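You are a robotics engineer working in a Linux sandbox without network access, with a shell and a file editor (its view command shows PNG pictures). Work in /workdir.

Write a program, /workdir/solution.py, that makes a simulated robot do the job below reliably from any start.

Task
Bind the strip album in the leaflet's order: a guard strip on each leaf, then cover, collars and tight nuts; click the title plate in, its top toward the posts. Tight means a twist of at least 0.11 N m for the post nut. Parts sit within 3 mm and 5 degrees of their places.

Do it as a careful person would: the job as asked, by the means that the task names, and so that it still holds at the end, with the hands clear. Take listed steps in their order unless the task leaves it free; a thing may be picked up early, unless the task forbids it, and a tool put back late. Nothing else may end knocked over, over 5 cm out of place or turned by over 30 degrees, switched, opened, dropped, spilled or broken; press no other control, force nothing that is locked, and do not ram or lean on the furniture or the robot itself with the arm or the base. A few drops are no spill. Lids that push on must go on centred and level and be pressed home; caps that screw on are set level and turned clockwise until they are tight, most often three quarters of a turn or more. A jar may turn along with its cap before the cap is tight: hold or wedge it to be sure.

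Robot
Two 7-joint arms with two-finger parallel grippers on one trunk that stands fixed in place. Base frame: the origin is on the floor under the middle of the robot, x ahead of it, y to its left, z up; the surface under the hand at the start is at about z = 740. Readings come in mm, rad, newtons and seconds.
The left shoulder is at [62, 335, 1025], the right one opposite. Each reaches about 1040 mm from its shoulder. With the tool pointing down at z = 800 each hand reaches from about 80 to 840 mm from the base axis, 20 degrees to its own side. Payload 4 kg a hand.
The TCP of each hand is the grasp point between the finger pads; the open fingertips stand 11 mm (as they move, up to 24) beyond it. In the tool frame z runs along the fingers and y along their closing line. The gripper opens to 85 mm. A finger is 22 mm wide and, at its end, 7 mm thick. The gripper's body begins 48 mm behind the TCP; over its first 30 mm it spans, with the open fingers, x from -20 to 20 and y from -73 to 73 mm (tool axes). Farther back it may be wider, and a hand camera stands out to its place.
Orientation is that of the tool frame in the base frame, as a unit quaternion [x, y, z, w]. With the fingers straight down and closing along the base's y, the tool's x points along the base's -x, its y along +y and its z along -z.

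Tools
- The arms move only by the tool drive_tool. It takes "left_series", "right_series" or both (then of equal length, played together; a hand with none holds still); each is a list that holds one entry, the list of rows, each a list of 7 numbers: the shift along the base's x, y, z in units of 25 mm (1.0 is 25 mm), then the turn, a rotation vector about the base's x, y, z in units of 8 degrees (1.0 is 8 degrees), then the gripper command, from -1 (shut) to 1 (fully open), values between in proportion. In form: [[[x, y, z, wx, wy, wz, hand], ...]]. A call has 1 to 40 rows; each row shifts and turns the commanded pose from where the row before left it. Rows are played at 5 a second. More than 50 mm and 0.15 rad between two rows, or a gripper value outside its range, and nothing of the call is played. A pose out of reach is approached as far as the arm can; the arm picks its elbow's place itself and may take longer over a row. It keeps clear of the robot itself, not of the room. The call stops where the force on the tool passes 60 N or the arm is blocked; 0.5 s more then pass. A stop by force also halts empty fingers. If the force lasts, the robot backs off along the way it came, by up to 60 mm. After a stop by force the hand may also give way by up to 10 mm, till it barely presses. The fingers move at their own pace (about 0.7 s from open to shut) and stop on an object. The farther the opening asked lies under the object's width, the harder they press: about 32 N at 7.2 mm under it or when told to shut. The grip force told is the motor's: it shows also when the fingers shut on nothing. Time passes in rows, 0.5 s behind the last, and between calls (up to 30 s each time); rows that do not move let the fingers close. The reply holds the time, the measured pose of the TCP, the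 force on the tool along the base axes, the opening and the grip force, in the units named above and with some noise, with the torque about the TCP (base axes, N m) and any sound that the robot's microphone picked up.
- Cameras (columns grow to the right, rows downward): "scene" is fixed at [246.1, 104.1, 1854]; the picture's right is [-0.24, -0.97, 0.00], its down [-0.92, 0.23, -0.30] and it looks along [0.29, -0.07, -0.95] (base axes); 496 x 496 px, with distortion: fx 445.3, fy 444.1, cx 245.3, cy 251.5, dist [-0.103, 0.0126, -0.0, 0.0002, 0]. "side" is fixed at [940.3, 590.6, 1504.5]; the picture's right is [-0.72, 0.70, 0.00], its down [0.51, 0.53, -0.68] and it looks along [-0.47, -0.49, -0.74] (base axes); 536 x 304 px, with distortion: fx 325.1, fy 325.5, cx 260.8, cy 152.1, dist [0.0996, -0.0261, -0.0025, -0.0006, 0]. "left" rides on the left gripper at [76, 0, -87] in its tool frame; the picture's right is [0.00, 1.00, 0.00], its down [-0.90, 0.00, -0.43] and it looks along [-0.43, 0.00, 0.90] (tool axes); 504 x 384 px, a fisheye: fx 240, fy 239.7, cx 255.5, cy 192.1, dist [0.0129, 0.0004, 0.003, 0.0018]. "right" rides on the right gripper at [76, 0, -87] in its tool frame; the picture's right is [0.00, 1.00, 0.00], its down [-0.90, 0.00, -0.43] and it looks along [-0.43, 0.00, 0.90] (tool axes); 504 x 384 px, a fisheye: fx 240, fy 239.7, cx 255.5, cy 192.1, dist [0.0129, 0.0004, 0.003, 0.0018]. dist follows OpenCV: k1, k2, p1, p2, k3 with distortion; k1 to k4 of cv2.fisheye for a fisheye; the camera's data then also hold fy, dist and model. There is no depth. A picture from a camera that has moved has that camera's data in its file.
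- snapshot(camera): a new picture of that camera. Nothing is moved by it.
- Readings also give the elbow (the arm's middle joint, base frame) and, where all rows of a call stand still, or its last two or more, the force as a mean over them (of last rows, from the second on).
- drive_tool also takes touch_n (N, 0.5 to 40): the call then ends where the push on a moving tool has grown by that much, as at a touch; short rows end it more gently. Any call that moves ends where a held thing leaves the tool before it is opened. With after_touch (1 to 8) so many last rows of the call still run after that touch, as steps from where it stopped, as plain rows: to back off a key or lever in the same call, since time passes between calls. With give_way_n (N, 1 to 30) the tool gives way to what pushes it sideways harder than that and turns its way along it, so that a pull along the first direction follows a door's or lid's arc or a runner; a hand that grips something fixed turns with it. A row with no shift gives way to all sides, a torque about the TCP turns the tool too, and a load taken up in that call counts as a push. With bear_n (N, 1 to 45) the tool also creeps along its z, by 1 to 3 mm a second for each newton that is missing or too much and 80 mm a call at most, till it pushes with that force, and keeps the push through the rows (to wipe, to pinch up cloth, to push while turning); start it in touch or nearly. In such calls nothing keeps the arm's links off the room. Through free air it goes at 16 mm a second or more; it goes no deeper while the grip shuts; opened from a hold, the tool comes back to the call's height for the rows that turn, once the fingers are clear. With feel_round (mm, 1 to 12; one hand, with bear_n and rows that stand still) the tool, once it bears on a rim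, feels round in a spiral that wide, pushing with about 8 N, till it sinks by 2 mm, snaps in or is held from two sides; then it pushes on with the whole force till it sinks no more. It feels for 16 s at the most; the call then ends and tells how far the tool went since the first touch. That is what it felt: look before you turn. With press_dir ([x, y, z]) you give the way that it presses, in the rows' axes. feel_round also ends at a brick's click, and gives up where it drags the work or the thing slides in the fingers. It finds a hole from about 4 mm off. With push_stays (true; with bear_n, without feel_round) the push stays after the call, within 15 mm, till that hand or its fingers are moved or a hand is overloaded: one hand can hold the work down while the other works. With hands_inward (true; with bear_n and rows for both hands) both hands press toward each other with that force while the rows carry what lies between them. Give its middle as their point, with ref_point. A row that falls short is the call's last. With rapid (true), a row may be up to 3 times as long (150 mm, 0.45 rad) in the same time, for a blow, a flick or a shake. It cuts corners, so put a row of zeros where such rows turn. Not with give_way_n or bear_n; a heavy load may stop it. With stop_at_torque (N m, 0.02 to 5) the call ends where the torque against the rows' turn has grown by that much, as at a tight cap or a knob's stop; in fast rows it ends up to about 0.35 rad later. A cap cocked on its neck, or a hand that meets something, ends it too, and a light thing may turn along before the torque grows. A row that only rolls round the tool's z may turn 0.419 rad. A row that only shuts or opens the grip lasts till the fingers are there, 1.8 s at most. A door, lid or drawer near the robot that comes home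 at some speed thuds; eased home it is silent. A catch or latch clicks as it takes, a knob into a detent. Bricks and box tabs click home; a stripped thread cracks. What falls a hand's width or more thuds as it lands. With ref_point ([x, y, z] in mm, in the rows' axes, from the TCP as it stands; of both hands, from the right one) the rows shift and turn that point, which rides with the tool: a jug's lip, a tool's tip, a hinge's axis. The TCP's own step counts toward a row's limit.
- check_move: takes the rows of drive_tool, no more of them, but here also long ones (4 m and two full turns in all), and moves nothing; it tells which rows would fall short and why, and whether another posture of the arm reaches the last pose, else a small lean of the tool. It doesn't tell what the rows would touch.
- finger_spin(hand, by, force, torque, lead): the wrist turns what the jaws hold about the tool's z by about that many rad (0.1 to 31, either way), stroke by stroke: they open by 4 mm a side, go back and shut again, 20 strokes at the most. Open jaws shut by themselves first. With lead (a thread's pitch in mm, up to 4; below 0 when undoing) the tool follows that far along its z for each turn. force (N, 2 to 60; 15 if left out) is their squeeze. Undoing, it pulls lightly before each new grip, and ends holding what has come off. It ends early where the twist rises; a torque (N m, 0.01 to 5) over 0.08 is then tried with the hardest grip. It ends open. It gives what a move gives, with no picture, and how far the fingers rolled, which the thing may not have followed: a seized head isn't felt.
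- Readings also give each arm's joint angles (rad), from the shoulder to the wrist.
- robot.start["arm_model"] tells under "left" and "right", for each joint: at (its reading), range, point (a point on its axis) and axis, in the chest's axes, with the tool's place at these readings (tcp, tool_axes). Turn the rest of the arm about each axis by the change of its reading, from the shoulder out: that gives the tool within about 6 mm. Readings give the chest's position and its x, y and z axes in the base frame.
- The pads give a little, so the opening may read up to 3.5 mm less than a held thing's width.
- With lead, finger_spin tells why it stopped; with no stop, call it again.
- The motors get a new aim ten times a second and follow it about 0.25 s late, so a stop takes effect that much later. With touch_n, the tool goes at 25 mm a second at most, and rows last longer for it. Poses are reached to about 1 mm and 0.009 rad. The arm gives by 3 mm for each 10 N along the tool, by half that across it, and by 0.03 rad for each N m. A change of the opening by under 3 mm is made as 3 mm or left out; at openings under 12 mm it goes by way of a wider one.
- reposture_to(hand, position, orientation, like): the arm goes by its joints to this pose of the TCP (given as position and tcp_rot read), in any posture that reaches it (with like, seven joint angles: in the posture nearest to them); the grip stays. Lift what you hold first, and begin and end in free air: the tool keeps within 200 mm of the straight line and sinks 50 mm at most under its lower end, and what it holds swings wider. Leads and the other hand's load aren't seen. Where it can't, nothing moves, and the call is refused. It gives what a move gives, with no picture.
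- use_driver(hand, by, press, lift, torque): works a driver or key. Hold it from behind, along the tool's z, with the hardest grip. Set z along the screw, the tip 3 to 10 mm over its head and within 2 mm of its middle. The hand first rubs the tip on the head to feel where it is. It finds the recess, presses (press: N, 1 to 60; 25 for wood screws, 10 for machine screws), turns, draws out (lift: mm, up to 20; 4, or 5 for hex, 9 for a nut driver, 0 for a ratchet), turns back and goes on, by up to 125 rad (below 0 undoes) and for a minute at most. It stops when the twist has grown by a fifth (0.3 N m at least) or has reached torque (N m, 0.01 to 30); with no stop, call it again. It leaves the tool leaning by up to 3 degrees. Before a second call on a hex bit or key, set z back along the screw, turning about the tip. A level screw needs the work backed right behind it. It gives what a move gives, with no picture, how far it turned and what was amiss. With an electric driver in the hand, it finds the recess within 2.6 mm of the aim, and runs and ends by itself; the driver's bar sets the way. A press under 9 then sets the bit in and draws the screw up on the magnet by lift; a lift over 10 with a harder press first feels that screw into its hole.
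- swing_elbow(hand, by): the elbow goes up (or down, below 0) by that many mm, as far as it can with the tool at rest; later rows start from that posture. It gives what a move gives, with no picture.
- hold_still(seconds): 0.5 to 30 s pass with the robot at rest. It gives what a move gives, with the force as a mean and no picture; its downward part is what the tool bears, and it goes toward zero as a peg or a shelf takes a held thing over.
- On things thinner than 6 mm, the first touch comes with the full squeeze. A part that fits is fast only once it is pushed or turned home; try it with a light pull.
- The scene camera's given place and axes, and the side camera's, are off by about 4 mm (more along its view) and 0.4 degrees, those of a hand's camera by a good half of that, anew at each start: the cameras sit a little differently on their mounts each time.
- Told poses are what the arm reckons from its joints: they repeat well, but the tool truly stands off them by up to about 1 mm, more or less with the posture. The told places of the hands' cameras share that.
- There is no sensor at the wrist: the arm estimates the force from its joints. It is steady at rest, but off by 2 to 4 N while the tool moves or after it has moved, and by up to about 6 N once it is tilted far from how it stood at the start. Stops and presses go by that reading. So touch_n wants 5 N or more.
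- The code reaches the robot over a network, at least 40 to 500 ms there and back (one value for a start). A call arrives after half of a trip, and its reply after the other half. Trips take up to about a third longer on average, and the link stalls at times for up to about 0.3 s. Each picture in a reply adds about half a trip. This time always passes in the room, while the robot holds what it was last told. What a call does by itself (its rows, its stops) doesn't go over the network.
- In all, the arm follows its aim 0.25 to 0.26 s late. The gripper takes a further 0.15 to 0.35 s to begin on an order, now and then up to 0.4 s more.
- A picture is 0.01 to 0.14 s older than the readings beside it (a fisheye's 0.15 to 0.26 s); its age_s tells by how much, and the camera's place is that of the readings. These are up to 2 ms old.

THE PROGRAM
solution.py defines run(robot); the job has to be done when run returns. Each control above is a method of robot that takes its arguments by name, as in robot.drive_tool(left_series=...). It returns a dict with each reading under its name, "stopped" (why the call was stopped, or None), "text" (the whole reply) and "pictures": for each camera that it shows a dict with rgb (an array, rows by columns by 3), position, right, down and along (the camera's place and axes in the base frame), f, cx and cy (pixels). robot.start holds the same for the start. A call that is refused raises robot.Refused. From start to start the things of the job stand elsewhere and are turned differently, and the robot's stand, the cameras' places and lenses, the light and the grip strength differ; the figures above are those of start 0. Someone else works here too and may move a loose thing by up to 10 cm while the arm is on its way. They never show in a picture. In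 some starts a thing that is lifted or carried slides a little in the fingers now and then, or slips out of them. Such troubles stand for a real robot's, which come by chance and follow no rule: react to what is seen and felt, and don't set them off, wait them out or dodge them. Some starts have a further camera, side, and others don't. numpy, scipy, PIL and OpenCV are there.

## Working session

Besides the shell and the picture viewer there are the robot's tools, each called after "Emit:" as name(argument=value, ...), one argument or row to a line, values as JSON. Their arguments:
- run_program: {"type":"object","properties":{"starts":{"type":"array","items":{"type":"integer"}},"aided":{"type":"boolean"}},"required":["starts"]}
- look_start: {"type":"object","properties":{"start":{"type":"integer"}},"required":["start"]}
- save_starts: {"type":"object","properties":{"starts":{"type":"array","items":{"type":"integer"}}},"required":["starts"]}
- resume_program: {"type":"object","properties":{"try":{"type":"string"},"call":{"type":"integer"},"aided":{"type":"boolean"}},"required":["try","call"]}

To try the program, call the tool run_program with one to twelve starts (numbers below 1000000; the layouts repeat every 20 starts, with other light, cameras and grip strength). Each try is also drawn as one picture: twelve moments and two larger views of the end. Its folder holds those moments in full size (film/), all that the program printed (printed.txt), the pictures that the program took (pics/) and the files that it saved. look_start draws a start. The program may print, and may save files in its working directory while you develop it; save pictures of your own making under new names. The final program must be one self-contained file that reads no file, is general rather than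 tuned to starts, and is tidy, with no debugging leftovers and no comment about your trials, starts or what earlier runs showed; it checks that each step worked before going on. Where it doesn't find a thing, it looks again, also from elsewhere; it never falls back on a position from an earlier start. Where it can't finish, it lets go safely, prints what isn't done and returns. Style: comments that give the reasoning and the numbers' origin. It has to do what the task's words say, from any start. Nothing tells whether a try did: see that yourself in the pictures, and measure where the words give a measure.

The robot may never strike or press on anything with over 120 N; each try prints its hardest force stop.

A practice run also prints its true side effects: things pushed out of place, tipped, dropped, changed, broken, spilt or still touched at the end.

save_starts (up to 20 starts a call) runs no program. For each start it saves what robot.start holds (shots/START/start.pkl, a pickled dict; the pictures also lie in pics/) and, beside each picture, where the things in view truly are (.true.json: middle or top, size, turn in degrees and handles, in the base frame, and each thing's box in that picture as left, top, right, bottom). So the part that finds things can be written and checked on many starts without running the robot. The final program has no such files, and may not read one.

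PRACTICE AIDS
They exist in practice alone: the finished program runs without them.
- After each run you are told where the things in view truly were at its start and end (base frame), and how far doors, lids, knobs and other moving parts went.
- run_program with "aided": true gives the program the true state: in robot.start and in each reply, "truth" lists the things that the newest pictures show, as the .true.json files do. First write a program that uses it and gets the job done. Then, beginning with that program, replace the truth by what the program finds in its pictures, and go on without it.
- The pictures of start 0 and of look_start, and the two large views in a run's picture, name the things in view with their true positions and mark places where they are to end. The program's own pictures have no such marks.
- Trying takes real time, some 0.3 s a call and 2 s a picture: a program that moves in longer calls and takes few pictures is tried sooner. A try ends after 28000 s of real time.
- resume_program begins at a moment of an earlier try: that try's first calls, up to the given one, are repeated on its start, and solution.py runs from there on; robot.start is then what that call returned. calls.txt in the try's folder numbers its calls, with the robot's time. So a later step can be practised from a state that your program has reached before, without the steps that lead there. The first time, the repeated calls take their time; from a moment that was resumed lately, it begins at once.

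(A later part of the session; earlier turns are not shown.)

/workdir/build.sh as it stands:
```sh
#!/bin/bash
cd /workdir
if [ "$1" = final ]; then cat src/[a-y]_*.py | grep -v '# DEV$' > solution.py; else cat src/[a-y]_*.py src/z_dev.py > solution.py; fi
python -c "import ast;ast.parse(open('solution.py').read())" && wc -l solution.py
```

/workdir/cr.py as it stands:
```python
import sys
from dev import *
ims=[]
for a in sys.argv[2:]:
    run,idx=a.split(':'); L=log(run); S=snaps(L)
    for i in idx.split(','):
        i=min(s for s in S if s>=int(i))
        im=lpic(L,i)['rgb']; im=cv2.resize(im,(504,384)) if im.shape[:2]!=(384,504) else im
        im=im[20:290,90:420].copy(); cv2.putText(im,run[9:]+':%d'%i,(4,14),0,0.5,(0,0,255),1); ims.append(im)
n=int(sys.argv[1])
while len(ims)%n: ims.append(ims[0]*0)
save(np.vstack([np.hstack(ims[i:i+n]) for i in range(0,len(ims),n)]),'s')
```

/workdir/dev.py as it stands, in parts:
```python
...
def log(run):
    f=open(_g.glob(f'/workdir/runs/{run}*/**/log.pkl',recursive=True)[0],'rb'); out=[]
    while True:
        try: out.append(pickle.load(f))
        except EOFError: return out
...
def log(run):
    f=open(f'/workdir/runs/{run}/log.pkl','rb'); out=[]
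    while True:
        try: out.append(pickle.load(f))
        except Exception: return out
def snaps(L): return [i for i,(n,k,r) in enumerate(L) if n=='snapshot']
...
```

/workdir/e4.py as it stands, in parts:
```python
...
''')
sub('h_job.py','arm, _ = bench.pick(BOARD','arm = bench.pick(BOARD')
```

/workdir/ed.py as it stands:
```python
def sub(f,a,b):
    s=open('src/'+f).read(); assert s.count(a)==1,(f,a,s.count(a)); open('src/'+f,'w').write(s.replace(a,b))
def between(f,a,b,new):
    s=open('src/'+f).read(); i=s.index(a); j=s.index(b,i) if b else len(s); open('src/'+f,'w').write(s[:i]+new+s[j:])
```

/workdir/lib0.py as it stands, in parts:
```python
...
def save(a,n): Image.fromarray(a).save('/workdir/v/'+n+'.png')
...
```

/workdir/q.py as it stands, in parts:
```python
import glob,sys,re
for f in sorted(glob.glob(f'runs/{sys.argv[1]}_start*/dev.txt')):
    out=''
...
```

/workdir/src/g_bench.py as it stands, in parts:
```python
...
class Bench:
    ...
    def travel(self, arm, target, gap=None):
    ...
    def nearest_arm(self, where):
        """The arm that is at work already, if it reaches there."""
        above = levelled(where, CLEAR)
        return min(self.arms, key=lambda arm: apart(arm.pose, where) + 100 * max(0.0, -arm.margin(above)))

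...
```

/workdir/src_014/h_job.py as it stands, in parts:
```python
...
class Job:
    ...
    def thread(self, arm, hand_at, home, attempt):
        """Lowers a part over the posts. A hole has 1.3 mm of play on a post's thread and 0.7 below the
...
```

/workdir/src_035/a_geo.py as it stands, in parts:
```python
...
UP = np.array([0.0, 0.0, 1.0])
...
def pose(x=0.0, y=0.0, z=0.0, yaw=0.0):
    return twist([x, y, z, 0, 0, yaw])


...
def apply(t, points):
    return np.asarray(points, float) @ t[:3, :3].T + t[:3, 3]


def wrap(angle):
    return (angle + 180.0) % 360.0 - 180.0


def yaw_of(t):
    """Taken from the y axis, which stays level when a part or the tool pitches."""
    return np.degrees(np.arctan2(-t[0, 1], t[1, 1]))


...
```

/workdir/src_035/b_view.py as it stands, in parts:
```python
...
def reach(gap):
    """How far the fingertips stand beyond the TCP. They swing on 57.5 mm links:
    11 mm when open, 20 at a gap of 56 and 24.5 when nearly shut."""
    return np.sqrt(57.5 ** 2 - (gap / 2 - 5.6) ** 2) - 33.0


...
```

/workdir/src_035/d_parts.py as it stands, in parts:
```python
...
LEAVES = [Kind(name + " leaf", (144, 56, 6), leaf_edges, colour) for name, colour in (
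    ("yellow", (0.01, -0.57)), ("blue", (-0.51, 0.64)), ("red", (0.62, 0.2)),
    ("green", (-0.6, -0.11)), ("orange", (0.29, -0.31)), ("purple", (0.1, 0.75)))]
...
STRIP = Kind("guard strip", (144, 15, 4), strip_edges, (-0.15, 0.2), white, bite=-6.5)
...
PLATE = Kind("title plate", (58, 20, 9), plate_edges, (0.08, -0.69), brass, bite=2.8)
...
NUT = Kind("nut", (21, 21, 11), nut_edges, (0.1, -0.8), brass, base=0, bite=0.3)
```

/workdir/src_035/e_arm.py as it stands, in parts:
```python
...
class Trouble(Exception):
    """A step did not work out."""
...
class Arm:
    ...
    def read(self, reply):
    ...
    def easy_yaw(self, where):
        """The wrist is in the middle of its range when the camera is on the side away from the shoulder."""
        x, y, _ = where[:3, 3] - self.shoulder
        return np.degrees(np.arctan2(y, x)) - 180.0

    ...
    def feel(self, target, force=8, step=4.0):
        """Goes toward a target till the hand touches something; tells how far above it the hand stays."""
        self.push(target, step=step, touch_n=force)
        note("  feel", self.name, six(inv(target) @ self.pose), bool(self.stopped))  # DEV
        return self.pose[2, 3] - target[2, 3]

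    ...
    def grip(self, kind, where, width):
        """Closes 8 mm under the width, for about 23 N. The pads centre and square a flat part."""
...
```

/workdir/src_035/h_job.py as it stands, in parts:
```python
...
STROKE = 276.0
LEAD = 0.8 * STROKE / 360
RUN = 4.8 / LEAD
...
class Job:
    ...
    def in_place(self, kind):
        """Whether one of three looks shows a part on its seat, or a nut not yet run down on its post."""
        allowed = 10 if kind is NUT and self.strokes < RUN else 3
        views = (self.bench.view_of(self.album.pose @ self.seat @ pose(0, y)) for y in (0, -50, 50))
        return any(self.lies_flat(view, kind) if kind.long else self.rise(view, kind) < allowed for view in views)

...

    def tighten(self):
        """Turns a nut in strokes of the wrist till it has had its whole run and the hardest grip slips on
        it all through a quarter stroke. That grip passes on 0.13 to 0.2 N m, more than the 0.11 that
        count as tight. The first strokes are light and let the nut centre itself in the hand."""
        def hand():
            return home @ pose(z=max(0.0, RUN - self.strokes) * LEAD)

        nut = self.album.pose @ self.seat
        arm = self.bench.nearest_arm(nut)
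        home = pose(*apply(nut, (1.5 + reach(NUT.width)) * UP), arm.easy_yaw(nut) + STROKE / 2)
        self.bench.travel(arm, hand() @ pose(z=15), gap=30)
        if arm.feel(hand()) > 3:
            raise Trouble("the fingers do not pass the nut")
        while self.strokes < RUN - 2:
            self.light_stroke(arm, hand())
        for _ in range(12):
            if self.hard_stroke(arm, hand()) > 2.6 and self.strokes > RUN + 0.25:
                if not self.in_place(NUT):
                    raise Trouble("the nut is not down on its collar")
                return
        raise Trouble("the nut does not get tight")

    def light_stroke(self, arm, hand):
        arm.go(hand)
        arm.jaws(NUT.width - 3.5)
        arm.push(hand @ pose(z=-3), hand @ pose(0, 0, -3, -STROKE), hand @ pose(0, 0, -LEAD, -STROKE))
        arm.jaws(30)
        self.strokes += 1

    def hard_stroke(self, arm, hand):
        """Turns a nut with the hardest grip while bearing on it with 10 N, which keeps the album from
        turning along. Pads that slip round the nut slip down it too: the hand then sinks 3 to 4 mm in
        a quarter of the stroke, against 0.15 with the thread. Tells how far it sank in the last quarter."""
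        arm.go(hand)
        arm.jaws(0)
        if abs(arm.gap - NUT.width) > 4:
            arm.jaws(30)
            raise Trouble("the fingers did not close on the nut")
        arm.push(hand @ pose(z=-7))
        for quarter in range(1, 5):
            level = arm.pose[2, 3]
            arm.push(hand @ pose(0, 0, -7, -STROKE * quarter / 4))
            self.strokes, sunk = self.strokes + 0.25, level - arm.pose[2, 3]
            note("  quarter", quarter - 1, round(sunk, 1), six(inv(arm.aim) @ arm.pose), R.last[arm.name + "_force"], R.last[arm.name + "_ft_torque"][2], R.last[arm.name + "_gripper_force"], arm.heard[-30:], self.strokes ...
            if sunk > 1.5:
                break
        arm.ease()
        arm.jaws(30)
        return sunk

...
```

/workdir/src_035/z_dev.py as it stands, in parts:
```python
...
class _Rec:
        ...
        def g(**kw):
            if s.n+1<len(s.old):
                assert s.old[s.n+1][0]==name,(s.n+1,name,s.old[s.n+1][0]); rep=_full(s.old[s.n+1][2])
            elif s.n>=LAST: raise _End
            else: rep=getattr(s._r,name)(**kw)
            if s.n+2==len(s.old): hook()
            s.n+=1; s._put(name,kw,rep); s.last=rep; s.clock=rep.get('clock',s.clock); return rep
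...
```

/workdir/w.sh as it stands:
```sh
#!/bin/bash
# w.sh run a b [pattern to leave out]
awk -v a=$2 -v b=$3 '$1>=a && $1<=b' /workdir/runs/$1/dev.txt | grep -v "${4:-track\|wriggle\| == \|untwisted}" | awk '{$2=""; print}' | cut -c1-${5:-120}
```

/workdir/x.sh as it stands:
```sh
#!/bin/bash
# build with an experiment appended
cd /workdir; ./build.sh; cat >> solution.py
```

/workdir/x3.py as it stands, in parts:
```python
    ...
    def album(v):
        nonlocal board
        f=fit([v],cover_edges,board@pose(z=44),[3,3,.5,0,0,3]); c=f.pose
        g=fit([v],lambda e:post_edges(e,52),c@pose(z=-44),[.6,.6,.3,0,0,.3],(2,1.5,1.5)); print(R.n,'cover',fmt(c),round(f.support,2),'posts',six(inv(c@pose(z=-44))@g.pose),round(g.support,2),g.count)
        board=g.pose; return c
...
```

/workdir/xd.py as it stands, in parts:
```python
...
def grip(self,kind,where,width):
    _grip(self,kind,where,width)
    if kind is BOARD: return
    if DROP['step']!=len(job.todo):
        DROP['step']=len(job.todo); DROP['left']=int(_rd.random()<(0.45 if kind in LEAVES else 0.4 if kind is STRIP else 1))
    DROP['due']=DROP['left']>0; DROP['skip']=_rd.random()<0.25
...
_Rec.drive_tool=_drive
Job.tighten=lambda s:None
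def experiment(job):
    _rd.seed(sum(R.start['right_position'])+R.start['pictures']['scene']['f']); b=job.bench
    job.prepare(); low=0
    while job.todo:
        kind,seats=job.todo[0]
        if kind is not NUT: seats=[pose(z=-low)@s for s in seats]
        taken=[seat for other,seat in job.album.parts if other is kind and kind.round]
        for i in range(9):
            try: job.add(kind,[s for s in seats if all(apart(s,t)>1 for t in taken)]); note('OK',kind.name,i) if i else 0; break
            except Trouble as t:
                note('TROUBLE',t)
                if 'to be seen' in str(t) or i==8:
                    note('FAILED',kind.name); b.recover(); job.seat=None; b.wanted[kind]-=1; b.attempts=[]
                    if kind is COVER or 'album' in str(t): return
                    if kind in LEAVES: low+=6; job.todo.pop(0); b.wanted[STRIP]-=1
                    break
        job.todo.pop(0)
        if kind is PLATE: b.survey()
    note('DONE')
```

```bash
cd /workdir && ./w.sh 035_start211 515 600 'wriggle\| == \|untwisted\|plan' 150;  python - <<'E'
from dev import *
L=log('035_start211'); print([i for i in snaps(L) if 480<i<600])
E
python cr.py 4 035_start211:485,560,565,568,572,577,580,583
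```

```text
515  quarter 1 0.5 [-0.1 0.2 6.5 -0.1 0.1 0.1] [-2.8, -3.8, 14.5] -0.06 44.3 snap 6.5
516  quarter 2 0.3 [-0.2 -0.2 6.2 -0.6 -0.1 0.3] [-4.4, -3.0, 12.4] -0.04 43.9 snap 6.75
517  quarter 3 0.2 [0.4 -0.5 6.0 -0.2 -0.1 0.2] [-1.9, -2.4, 10.6] -0.02 43.6 snap 7.0
523  quarter 0 0.3 [-0.2 0.5 6.0 0.0 0.2 0.2] [-3.4, -0.9, 12.8] -0.09 44.2 snap 7.25
524  quarter 1 -0.2 [-0.7 0.5 6.2 -0.0 0.3 0.1] [-1.8, -0.7, 11.5] -0.09 43.5 snap 7.5
525  quarter 2 0.2 [-1.0 -0.2 6.0 -0.2 0.2 0.1] [0.2, -5.0, 12.9] 0.05 43.8 snap 7.75
526  quarter 3 0.8 [0.1 -0.6 5.2 -0.2 -0.3 0.5] [0.3, 0.5, 7.3] -0.01 44.4 snap 8.0
532  quarter 0 2.5 [-0.4 -0.2 2.9 0.0 -0.0 0.6] [-1.8, -2.5, 6.1] 0.21 44.3 snap 8.25
538  quarter 0 2.4 [0.0 0.4 3.9 0.2 -0.0 0.8] [-0.6, -3.4, 8.5] 0.2 43.3 snap 8.5
544  quarter 0 2.1 [-0.3 -0.4 3.7 -0.1 0.2 0.5] [-4.0, -2.0, 7.4] 0.15 44.2 snap 8.75
550  quarter 0 2.5 [-0.6 -0.1 4.2 -0.2 -0.1 0.7] [-2.3, -2.5, 8.2] 0.14 43.8 snap 9.0
556  quarter 0 2.3 [0.1 -0.6 4.2 -0.2 0.1 0.7] [-3.4, -4.6, 7.0] 0.22 43.9 snap 9.25
562  quarter 0 2.8 [-0.2 -0.3 4.3 -0.1 0.1 0.8] [-3.5, -0.9, 9.0] 0.12 43.9 snap 9.5
567  measure cover [392.1 11.1 784.0 y81.6 t0.0] 0.07 141
569  measure cover [356.4 -10.3 784.0 y71.5 t0.0] 0.17 196
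575  around cover [(0.65, '[338.2 -80.1 791.0 y83.3 t0.0]'), (0.47, '[329.0 -77.0 750.0 y85.5 t0.0]'), (0.1, '[309.0 39.0 750.0 y-76.5 t0.0]'), (0.03,
577  measure cover [336.0 -79.7 784.3 y82.4 t0.0] 0.8 173
577  track [0.1 2.2 0.3 0.0 0.0 -0.8] posts [0.0 -0.0 -0.0 0.0 0.0 -0.2] 0.7 47
579  measure cover [339.0 -80.8 783.9 y82.4 t0.0] 0.74 102
579  track [-0.7 -3.1 -0.1 0.0 0.0 0.1] posts [-0.0 1.2 -0.1 0.0 0.0 0.8] 0.73 49
579  rise nut [-0.0 0.0 0.0 0.0 0.0 -0.0] 0.0
581  measure cover [338.9 -79.9 783.9 y82.5 t0.0] 0.69 127
581  track [0.9 -1.0 -0.1 0.0 0.0 -0.6] posts [0.3 1.5 -0.1 0.0 0.0 -0.4] 0.96 82
581  rise nut [0.0 0.0 -4.4 0.0 0.0 0.0] 0.15
581  TROUBLE the nut is not down on its collar
583  measure cover [339.4 -80.8 784.0 y82.3 t0.0] 0.75 123
583  track [-1.1 -2.2 -0.0 0.0 0.0 0.2] posts [0.0 1.9 -0.1 0.0 0.0 -0.1] 1.0 49
583  rise nut [-0.0 -0.0 10.1 0.0 0.0 -0.0] 0.15
585  measure cover [339.2 -80.7 783.9 y82.4 t0.0] 0.75 114
585  track [0.0 -1.7 -0.1 0.0 0.0 0.1] posts [0.0 1.9 -0.1 0.0 0.0 -0.1] 0.92 49
585  rise nut [0.0 0.0 0.0 0.0 0.0 0.0] 0.0
587  measure cover [339.2 -79.8 783.8 y82.2 t0.0] 0.77 126
587  track [0.9 -1.7 -0.2 0.0 0.0 -0.0] posts [0.3 1.7 -0.1 0.0 0.0 -0.2] 0.94 82
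587  rise nut [0.0 -0.0 4.7 0.0 0.0 0.0] 0.11
588  astray right [ 1.7 -1.1 -1. -0.1 0.1 -0. ]
[487, 567, 569, 571, 573, 575, 577, 579, 581, 583, 585, 587, 590, 592, 594, 597, 599]
```

View /workdir/v/s.png

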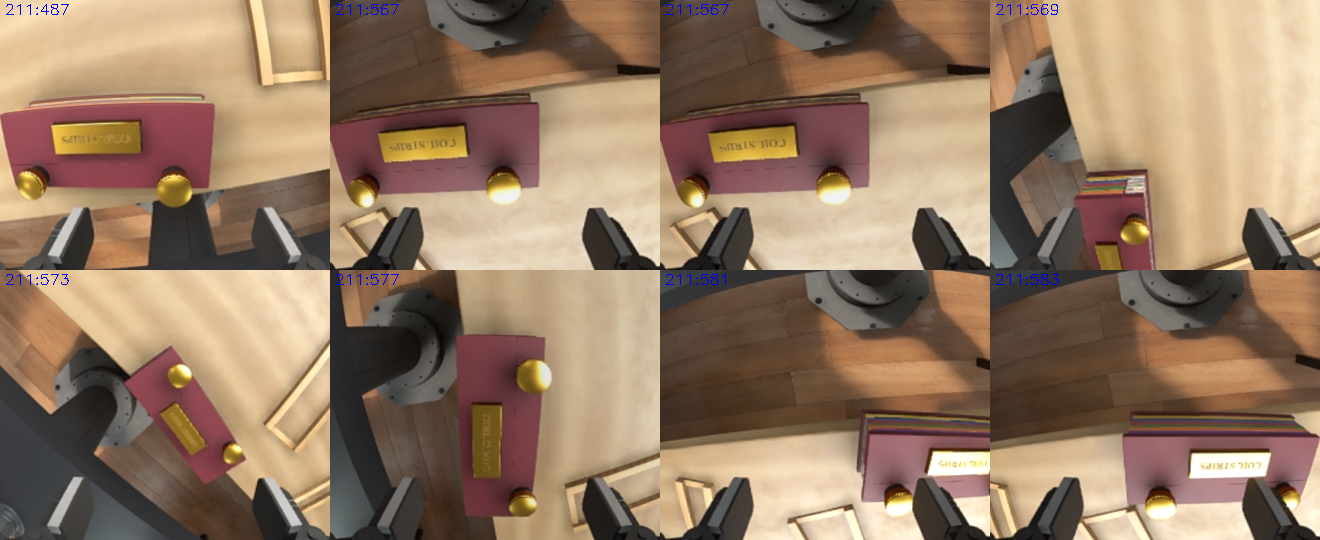

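```bash
cd /workdir && python - <<'E'
import glob,re,numpy as np
# torque readings: free running vs slipping, per start
for f in sorted(glob.glob('runs/035_*/dev.txt')+glob.glob('runs/023_*/dev.txt')):
    free=[];slip=[];g=[]
    for l in open(f):
        w=l.split()
        if w[2]=='quarter':
            t=l.split(']')[2].split(); (slip if float(w[-1])>8.1 and float(w[4])>2 else free if float(w[-1])<7.8 else []).append(float(t[0])); g.append(float(t[1]))
    if slip: print(f[5:-8],'free %.2f sd %.2f'%(np.mean(free),np.std(free)),'slip',slip,'grip %.0f'%np.mean(g))
E
```

```text
023_start10 free 0.02 sd 0.06 slip [0.27, 0.25] grip 34
023_start116 free -0.10 sd 0.10 slip [-0.19, 0.21] grip 40
023_start122 free -0.03 sd 0.06 slip [0.35, 0.11] grip 39
023_start123 free 0.01 sd 0.09 slip [0.16, 0.16] grip 35
023_start129 free -0.06 sd 0.10 slip [0.36, 0.23] grip 44
023_start133 free 0.11 sd 0.10 slip [0.16, 0.26] grip 30
023_start14 free -0.10 sd 0.06 slip [0.07, 0.15] grip 33
023_start17 free -0.16 sd 0.06 slip [0.02, 0.03] grip 41
023_start172 free 0.08 sd 0.11 slip [0.42, 0.19] grip 35
023_start18 free 0.05 sd 0.11 slip [0.3, 0.07] grip 27
023_start4 free -0.02 sd 0.07 slip [0.08, 0.17] grip 37
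035_start200 free 0.04 sd 0.09 slip [0.28, 0.23, 0.24] grip 39
035_start201 free 0.04 sd 0.07 slip [0.2, 0.38] grip 28
035_start202 free 0.05 sd 0.08 slip [0.19, 0.2] grip 37
035_start203 free 0.04 sd 0.16 slip [0.37, 0.14] grip 26
035_start204 free -0.04 sd 0.09 slip [0.19, -0.05] grip 30
035_start205 free 0.09 sd 0.13 slip [0.34, 0.24] grip 34
035_start206 free -0.05 sd 0.05 slip [0.06, 0.2] grip 33
035_start207 free 0.12 sd 0.09 slip [0.35, 0.21] grip 35
035_start208 free 0.01 sd 0.11 slip [0.18, 0.27] grip 39
035_start209 free 0.09 sd 0.09 slip [0.27, 0.16] grip 36
035_start210 free -0.10 sd 0.08 slip [0.29, 0.1] grip 30
035_start211 free -0.08 sd 0.06 slip [0.13, 0.21, 0.2, 0.15, 0.14, 0.22, 0.12] grip 44
```

```bash
cd /workdir && python - <<'E'
import glob,re,numpy as np
rows=[]
for f in sorted(glob.glob('runs/035_*/dev.txt')+glob.glob('runs/023_*/dev.txt')):
    free=[]
    for l in open(f):
        w=l.split()
        if w[2]=='==': free=[]
        if w[2]=='quarter' and w[3]=='0':
            t=l.split(']')[2].split(); s=[float(x) for x in l.split('[')[1].split(']')[0].split()]
            if float(w[-1])>8.1 and float(w[4])>2 and free: rows.append((float(t[1]),float(t[0])-np.mean(free,0)[0],s[5]-np.mean(free,0)[1],float(w[4]),s[2]))
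            elif float(w[-1])<7.8: free.append((float(t[0]),s[5]))
r=np.array(sorted(rows)); np.set_printoptions(precision=2,suppress=True)
for a,b in ((20,29),(29,33),(33,37),(37,41),(41,50)):
    m=(r[:,0]>=a)&(r[:,0]<b); print(a,b,m.sum(),'grip,dT,dyaw,sink,left',r[m].mean(0),'sd',r[m].std(0)[1:3],np.sort(r[m,1]))
E
```

```text
20 29 5 grip,dT,dyaw,sink,left [26.66  0.21  0.21  4.38  1.92] sd [0.1  0.12] [0.06 0.16 0.2  0.31 0.33]
29 33 9 grip,dT,dyaw,sink,left [31.01  0.17  0.34  4.34  2.64] sd [0.08 0.21] [0.02 0.08 0.1  0.16 0.17 0.21 0.22 0.25 0.28]
33 37 14 grip,dT,dyaw,sink,left [35.01  0.18  0.44  4.21  2.61] sd [0.08 0.27] [0.04 0.08 0.09 0.1  0.14 0.15 0.19 0.23 0.23 0.24 0.25 0.26 0.29 0.3 ]
37 41 11 grip,dT,dyaw,sink,left [39.02  0.19  0.43  3.53  3.15] sd [0.12 0.18] [-0.1   0.09  0.14  0.16  0.2   0.21  0.21  0.23  0.25  0.29  0.39]
41 50 10 grip,dT,dyaw,sink,left [43.62  0.28  0.45  2.76  3.7 ] sd [0.07 0.13] [0.2  0.21 0.22 0.22 0.28 0.28 0.29 0.29 0.4  0.43]
```

```bash
cd /workdir && python - <<'E'
from ed import *
between('h_job.py','''    def tighten(self):''','''    def light_stroke(self''','''    def tighten(self):
        """A nut is tight when it has had its whole run and then stands up to a quarter stroke with the hardest
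        grip. Either the pads slip on it, at 0.13 N m or more, or the album turns along, at about 0.2 N m."""
        for _ in range(20):
            before = yaw_of(self.album.pose)
            sunk, down = self.screw(), self.in_place(NUT)
            if sunk > 2.6 or wrap(before - yaw_of(self.album.pose)) > 8:
                if not down:
                    raise Trouble("the nut is not down on its collar")
                return
        raise Trouble("the nut does not get tight")

    def screw(self):
        """Turns a nut in strokes of the wrist to a quarter stroke past its run, or by one more quarter. The first
        strokes are light and let it centre itself in the hand. Tells how far the pads sank in the last quarter."""
        def hand():
            return home @ pose(z=max(0.0, RUN - self.strokes) * LEAD)

        nut = self.album.pose @ self.seat
        arm = self.bench.nearest_arm(nut)
        home = pose(*apply(nut, (1.5 + reach(NUT.width)) * UP), arm.easy_yaw(nut) + STROKE / 2)
        self.bench.travel(arm, hand() @ pose(z=15), gap=30)
        if arm.feel(hand()) > 3:
            raise Trouble("the fingers do not pass the nut")
        while self.strokes < RUN - 2:
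            self.light_stroke(arm, hand())
        while True:
            sunk = self.hard_stroke(arm, hand())
            if self.strokes > RUN + 0.25:
                return sunk

''')
sub('h_job.py','''        """Turns a nut with the hardest grip while bearing on it with 10 N, which keeps the album from
        turning along. Pads that slip round the nut slip down it too: the hand then sinks 3 to 4 mm in
        a quarter of the stroke, against 0.15 with the thread. Tells how far it sank in the last quarter."""''','''        """Turns a nut with the hardest grip while bearing on it with 10 N, which holds the album against the
        table. Pads that slip round the nut slip down it too: the hand then sinks 3 to 4 mm in a quarter
        of the stroke, against 0.15 with the thread, and has to grip anew."""''')
sub('h_job.py','''            if sunk > 1.5:
                break''','''            if sunk > 1.5 or self.strokes > RUN + 0.25:
                break''')
E
for s in 200 203 204 202 205 208 210; do echo == $s; grep "TROUBLE\|around\|set down\|astray\|leaning" runs/035_start$s/dev.txt | cut -c1-110 | grep -v "astray" ; done; grep -h astray runs/035_*/dev.txt | wc -l; python st.py 035 | cut -c1-170 | grep -v "^start211"
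```

```text
== 200
507 974s around cover [(0.71, '[601.7 -13.8 791.0 y164.0 t0.0]'), (0.46, '[599.9 -18.8 750.0 y-13.5 t0.0]'), (
== 203
283 576s set down guard strip [319.0 354.7 767.6 y-95.9 t5.6]
394 772s set down collar [303.6 -278.0 765.1 y-165.2 t6.1]
== 204
43 145s TROUBLE the yellow leaf is not in the fingers
46 149s   leaning yellow leaf [500.5 -46.6 749.7 y-102.7 t2.4] 0.99 260
== 202
== 205
== 208
== 210
275 518s set down guard strip [340.3 417.4 767.6 y90.1 t8.9]
180
start200 leaf 229 448s   load [0.0 0.1 -1.5 -2.5 0.1 0.2] 0.96 56.1
start200 cover 323 608s   load [0.2 -0.1 -2.6 0.7 0.2 0.0] 0.95 58.1
start200 plate 345 646s   load [0.0 -0.0 -2.9 -0.0 -0.0 -0.0] 1.0 20.1
start201 nut 404 743s   load [1.7 0.1 0.0 0.0 0.0 -0.0] 1.0 20.3
start204 leaf 97 253s   load [0.4 0.6 -1.8 -1.2 0.4 -0.3] 0.96 56.0
start209 leaf 260 515s   load [-0.3 -0.0 -5.2 -1.9 0.4 -0.0] 0.97 56.0
entered collar 24 mean [60.02] sd [0.31] min 59.3
entered cover 12 mean [60.23] sd [0.41] min 59.6
entered leaf 75 mean [60.32] sd [0.97] min 59.2
entered strip 81 mean [61.05] sd [1.66] min 59.4
feel plate [10.  10.1 10.2 10.3 10.3 10.3 10.4 10.4 10.5 10.6 10.9 10.9 29.3 29.3 29.4 29.5 29.7 29.7 29.9 30.  30.  30.  30.3 30.8]
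load collar 72 mean [-0.04 -0.    0.    0.    0.    0.    0.88] sd [0.19 0.08 0.   0.   0.   0.   0.06] min 0.72
load cover 36 mean [-0.09  0.03 -0.04  0.07 -0.04 -0.02  0.91] sd [0.37 0.11 0.58 0.56 0.2  0.08 0.04] min 0.82
load leaf 219 mean [-0.02  0.06  0.04 -0.43 -0.01 -0.02  0.93] sd [0.28 0.16 0.52 0.55 0.21 0.23 0.03] min 0.84
load nut 49 mean [0.18 0.04 0.   0.   0.   0.   0.98] sd [0.67 0.09 0.   0.   0.   0.   0.05] min 0.75
load plate 24 mean [-0.3  -0.05 -0.12  0.    0.    0.    0.92] sd [0.5  0.13 0.58 0.   0.   0.   0.07] min 0.72
load strip 225 mean [ 0.04  0.02  0.11 -0.01 -0.   -0.03  0.94] sd [0.19 0.13 0.32 0.11 0.27 0.2  0.05] min 0.72
rise collar 24 mean [ 0.   -0.   -0.34  0.85] sd [0.   0.29 0.69 0.08] min 0.62
rise nut 52 mean [-0.01  0.07  2.42  0.76] sd [0.05 0.22 2.56 0.24] min 0.0
rise plate 12 mean [-0.01  0.06  1.17  0.92] sd [0.14 0.17 0.55 0.04] min 0.83
track collar 48 mean [ 0.09 -0.26  0.11  0.88] sd [0.34 0.51 0.24 0.06] min 0.69
track cover 24 mean [ 0.03 -0.05  0.02  0.88] sd [0.4  0.22 0.26 0.08] min 0.73
track leaf 144 mean [-0.03 -0.15  0.02  0.88] sd [0.38 0.31 0.24 0.07] min 0.64
track nut 78 mean [ 0.06 -0.05 -0.01  0.92] sd [0.28 0.67 0.27 0.08] min 0.64
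track plate 36 mean [ 0.1  -0.09  0.05  0.83] sd [0.42 0.38 0.23 0.1 ] min 0.63
track strip 144 mean [ 0.05 -0.2   0.05  0.91] sd [0.37 0.31 0.22 0.07] min 0.65
```

```bash
cd /workdir && cat > ends.py <<'E'
import sys,glob
from dev import *
ims=[]
for d in sorted(glob.glob(f'runs/{sys.argv[1]}_start*')):
    fs=sorted(glob.glob(d+'/pics/*.png'),key=lambda f:int(f.split('/')[-1].split('_')[0]))
    im=cv2.imread(fs[-1])[...,::-1]; im=cv2.resize(im,(504,384))[60:280,70:440].copy()
    cv2.putText(im,d.split('start')[1],(4,14),0,0.5,(0,0,255),1); ims.append(im)
while len(ims)%4: ims.append(ims[0]*0)
save(np.vstack([np.hstack(ims[i:i+4]) for i in range(0,len(ims),4)]),'s')
E
ls runs/035_start200/pics | tail -3; python ends.py 035
```

```text
584_right.png
635_right.json
635_right.png
```

View /workdir/v/s.png

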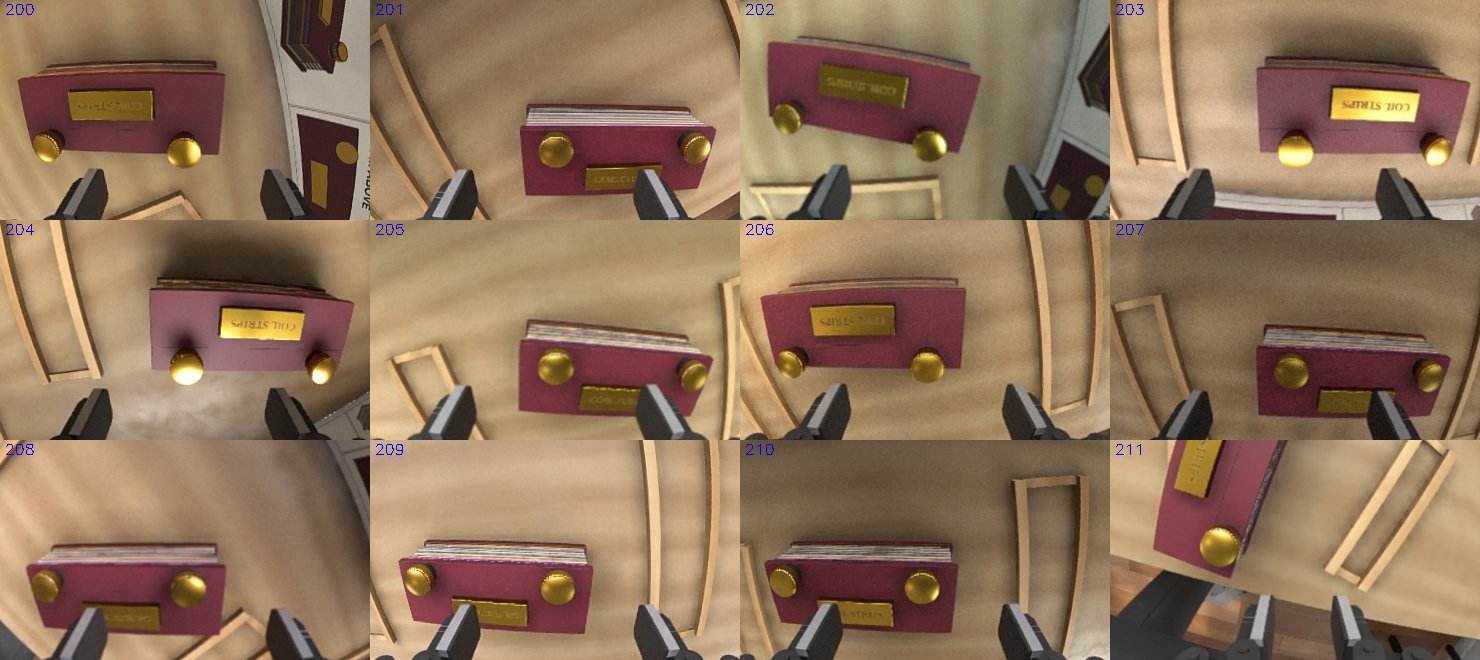

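```bash
cd /workdir && python - <<'E'
s=open('xd.py').read()
s=s.replace("int(_rd.random()<(0.45 if kind in LEAVES else 0.4 if kind is STRIP else 1))","2 if kind is NUT else int(_rd.random()<(0.22 if kind in LEAVES else 0.12 if kind is STRIP else 0.8 if kind is PLATE else 0.5))")
s=s.replace("Job.tighten=lambda s:None\n","").replace("1750","2300").replace("range(9)","range(12)").replace("i==8","i==11")
open('xd.py','w').write(s)
E
./x.sh < xd.py; cp -r src src_036
```

```text
1869 solution.py
```

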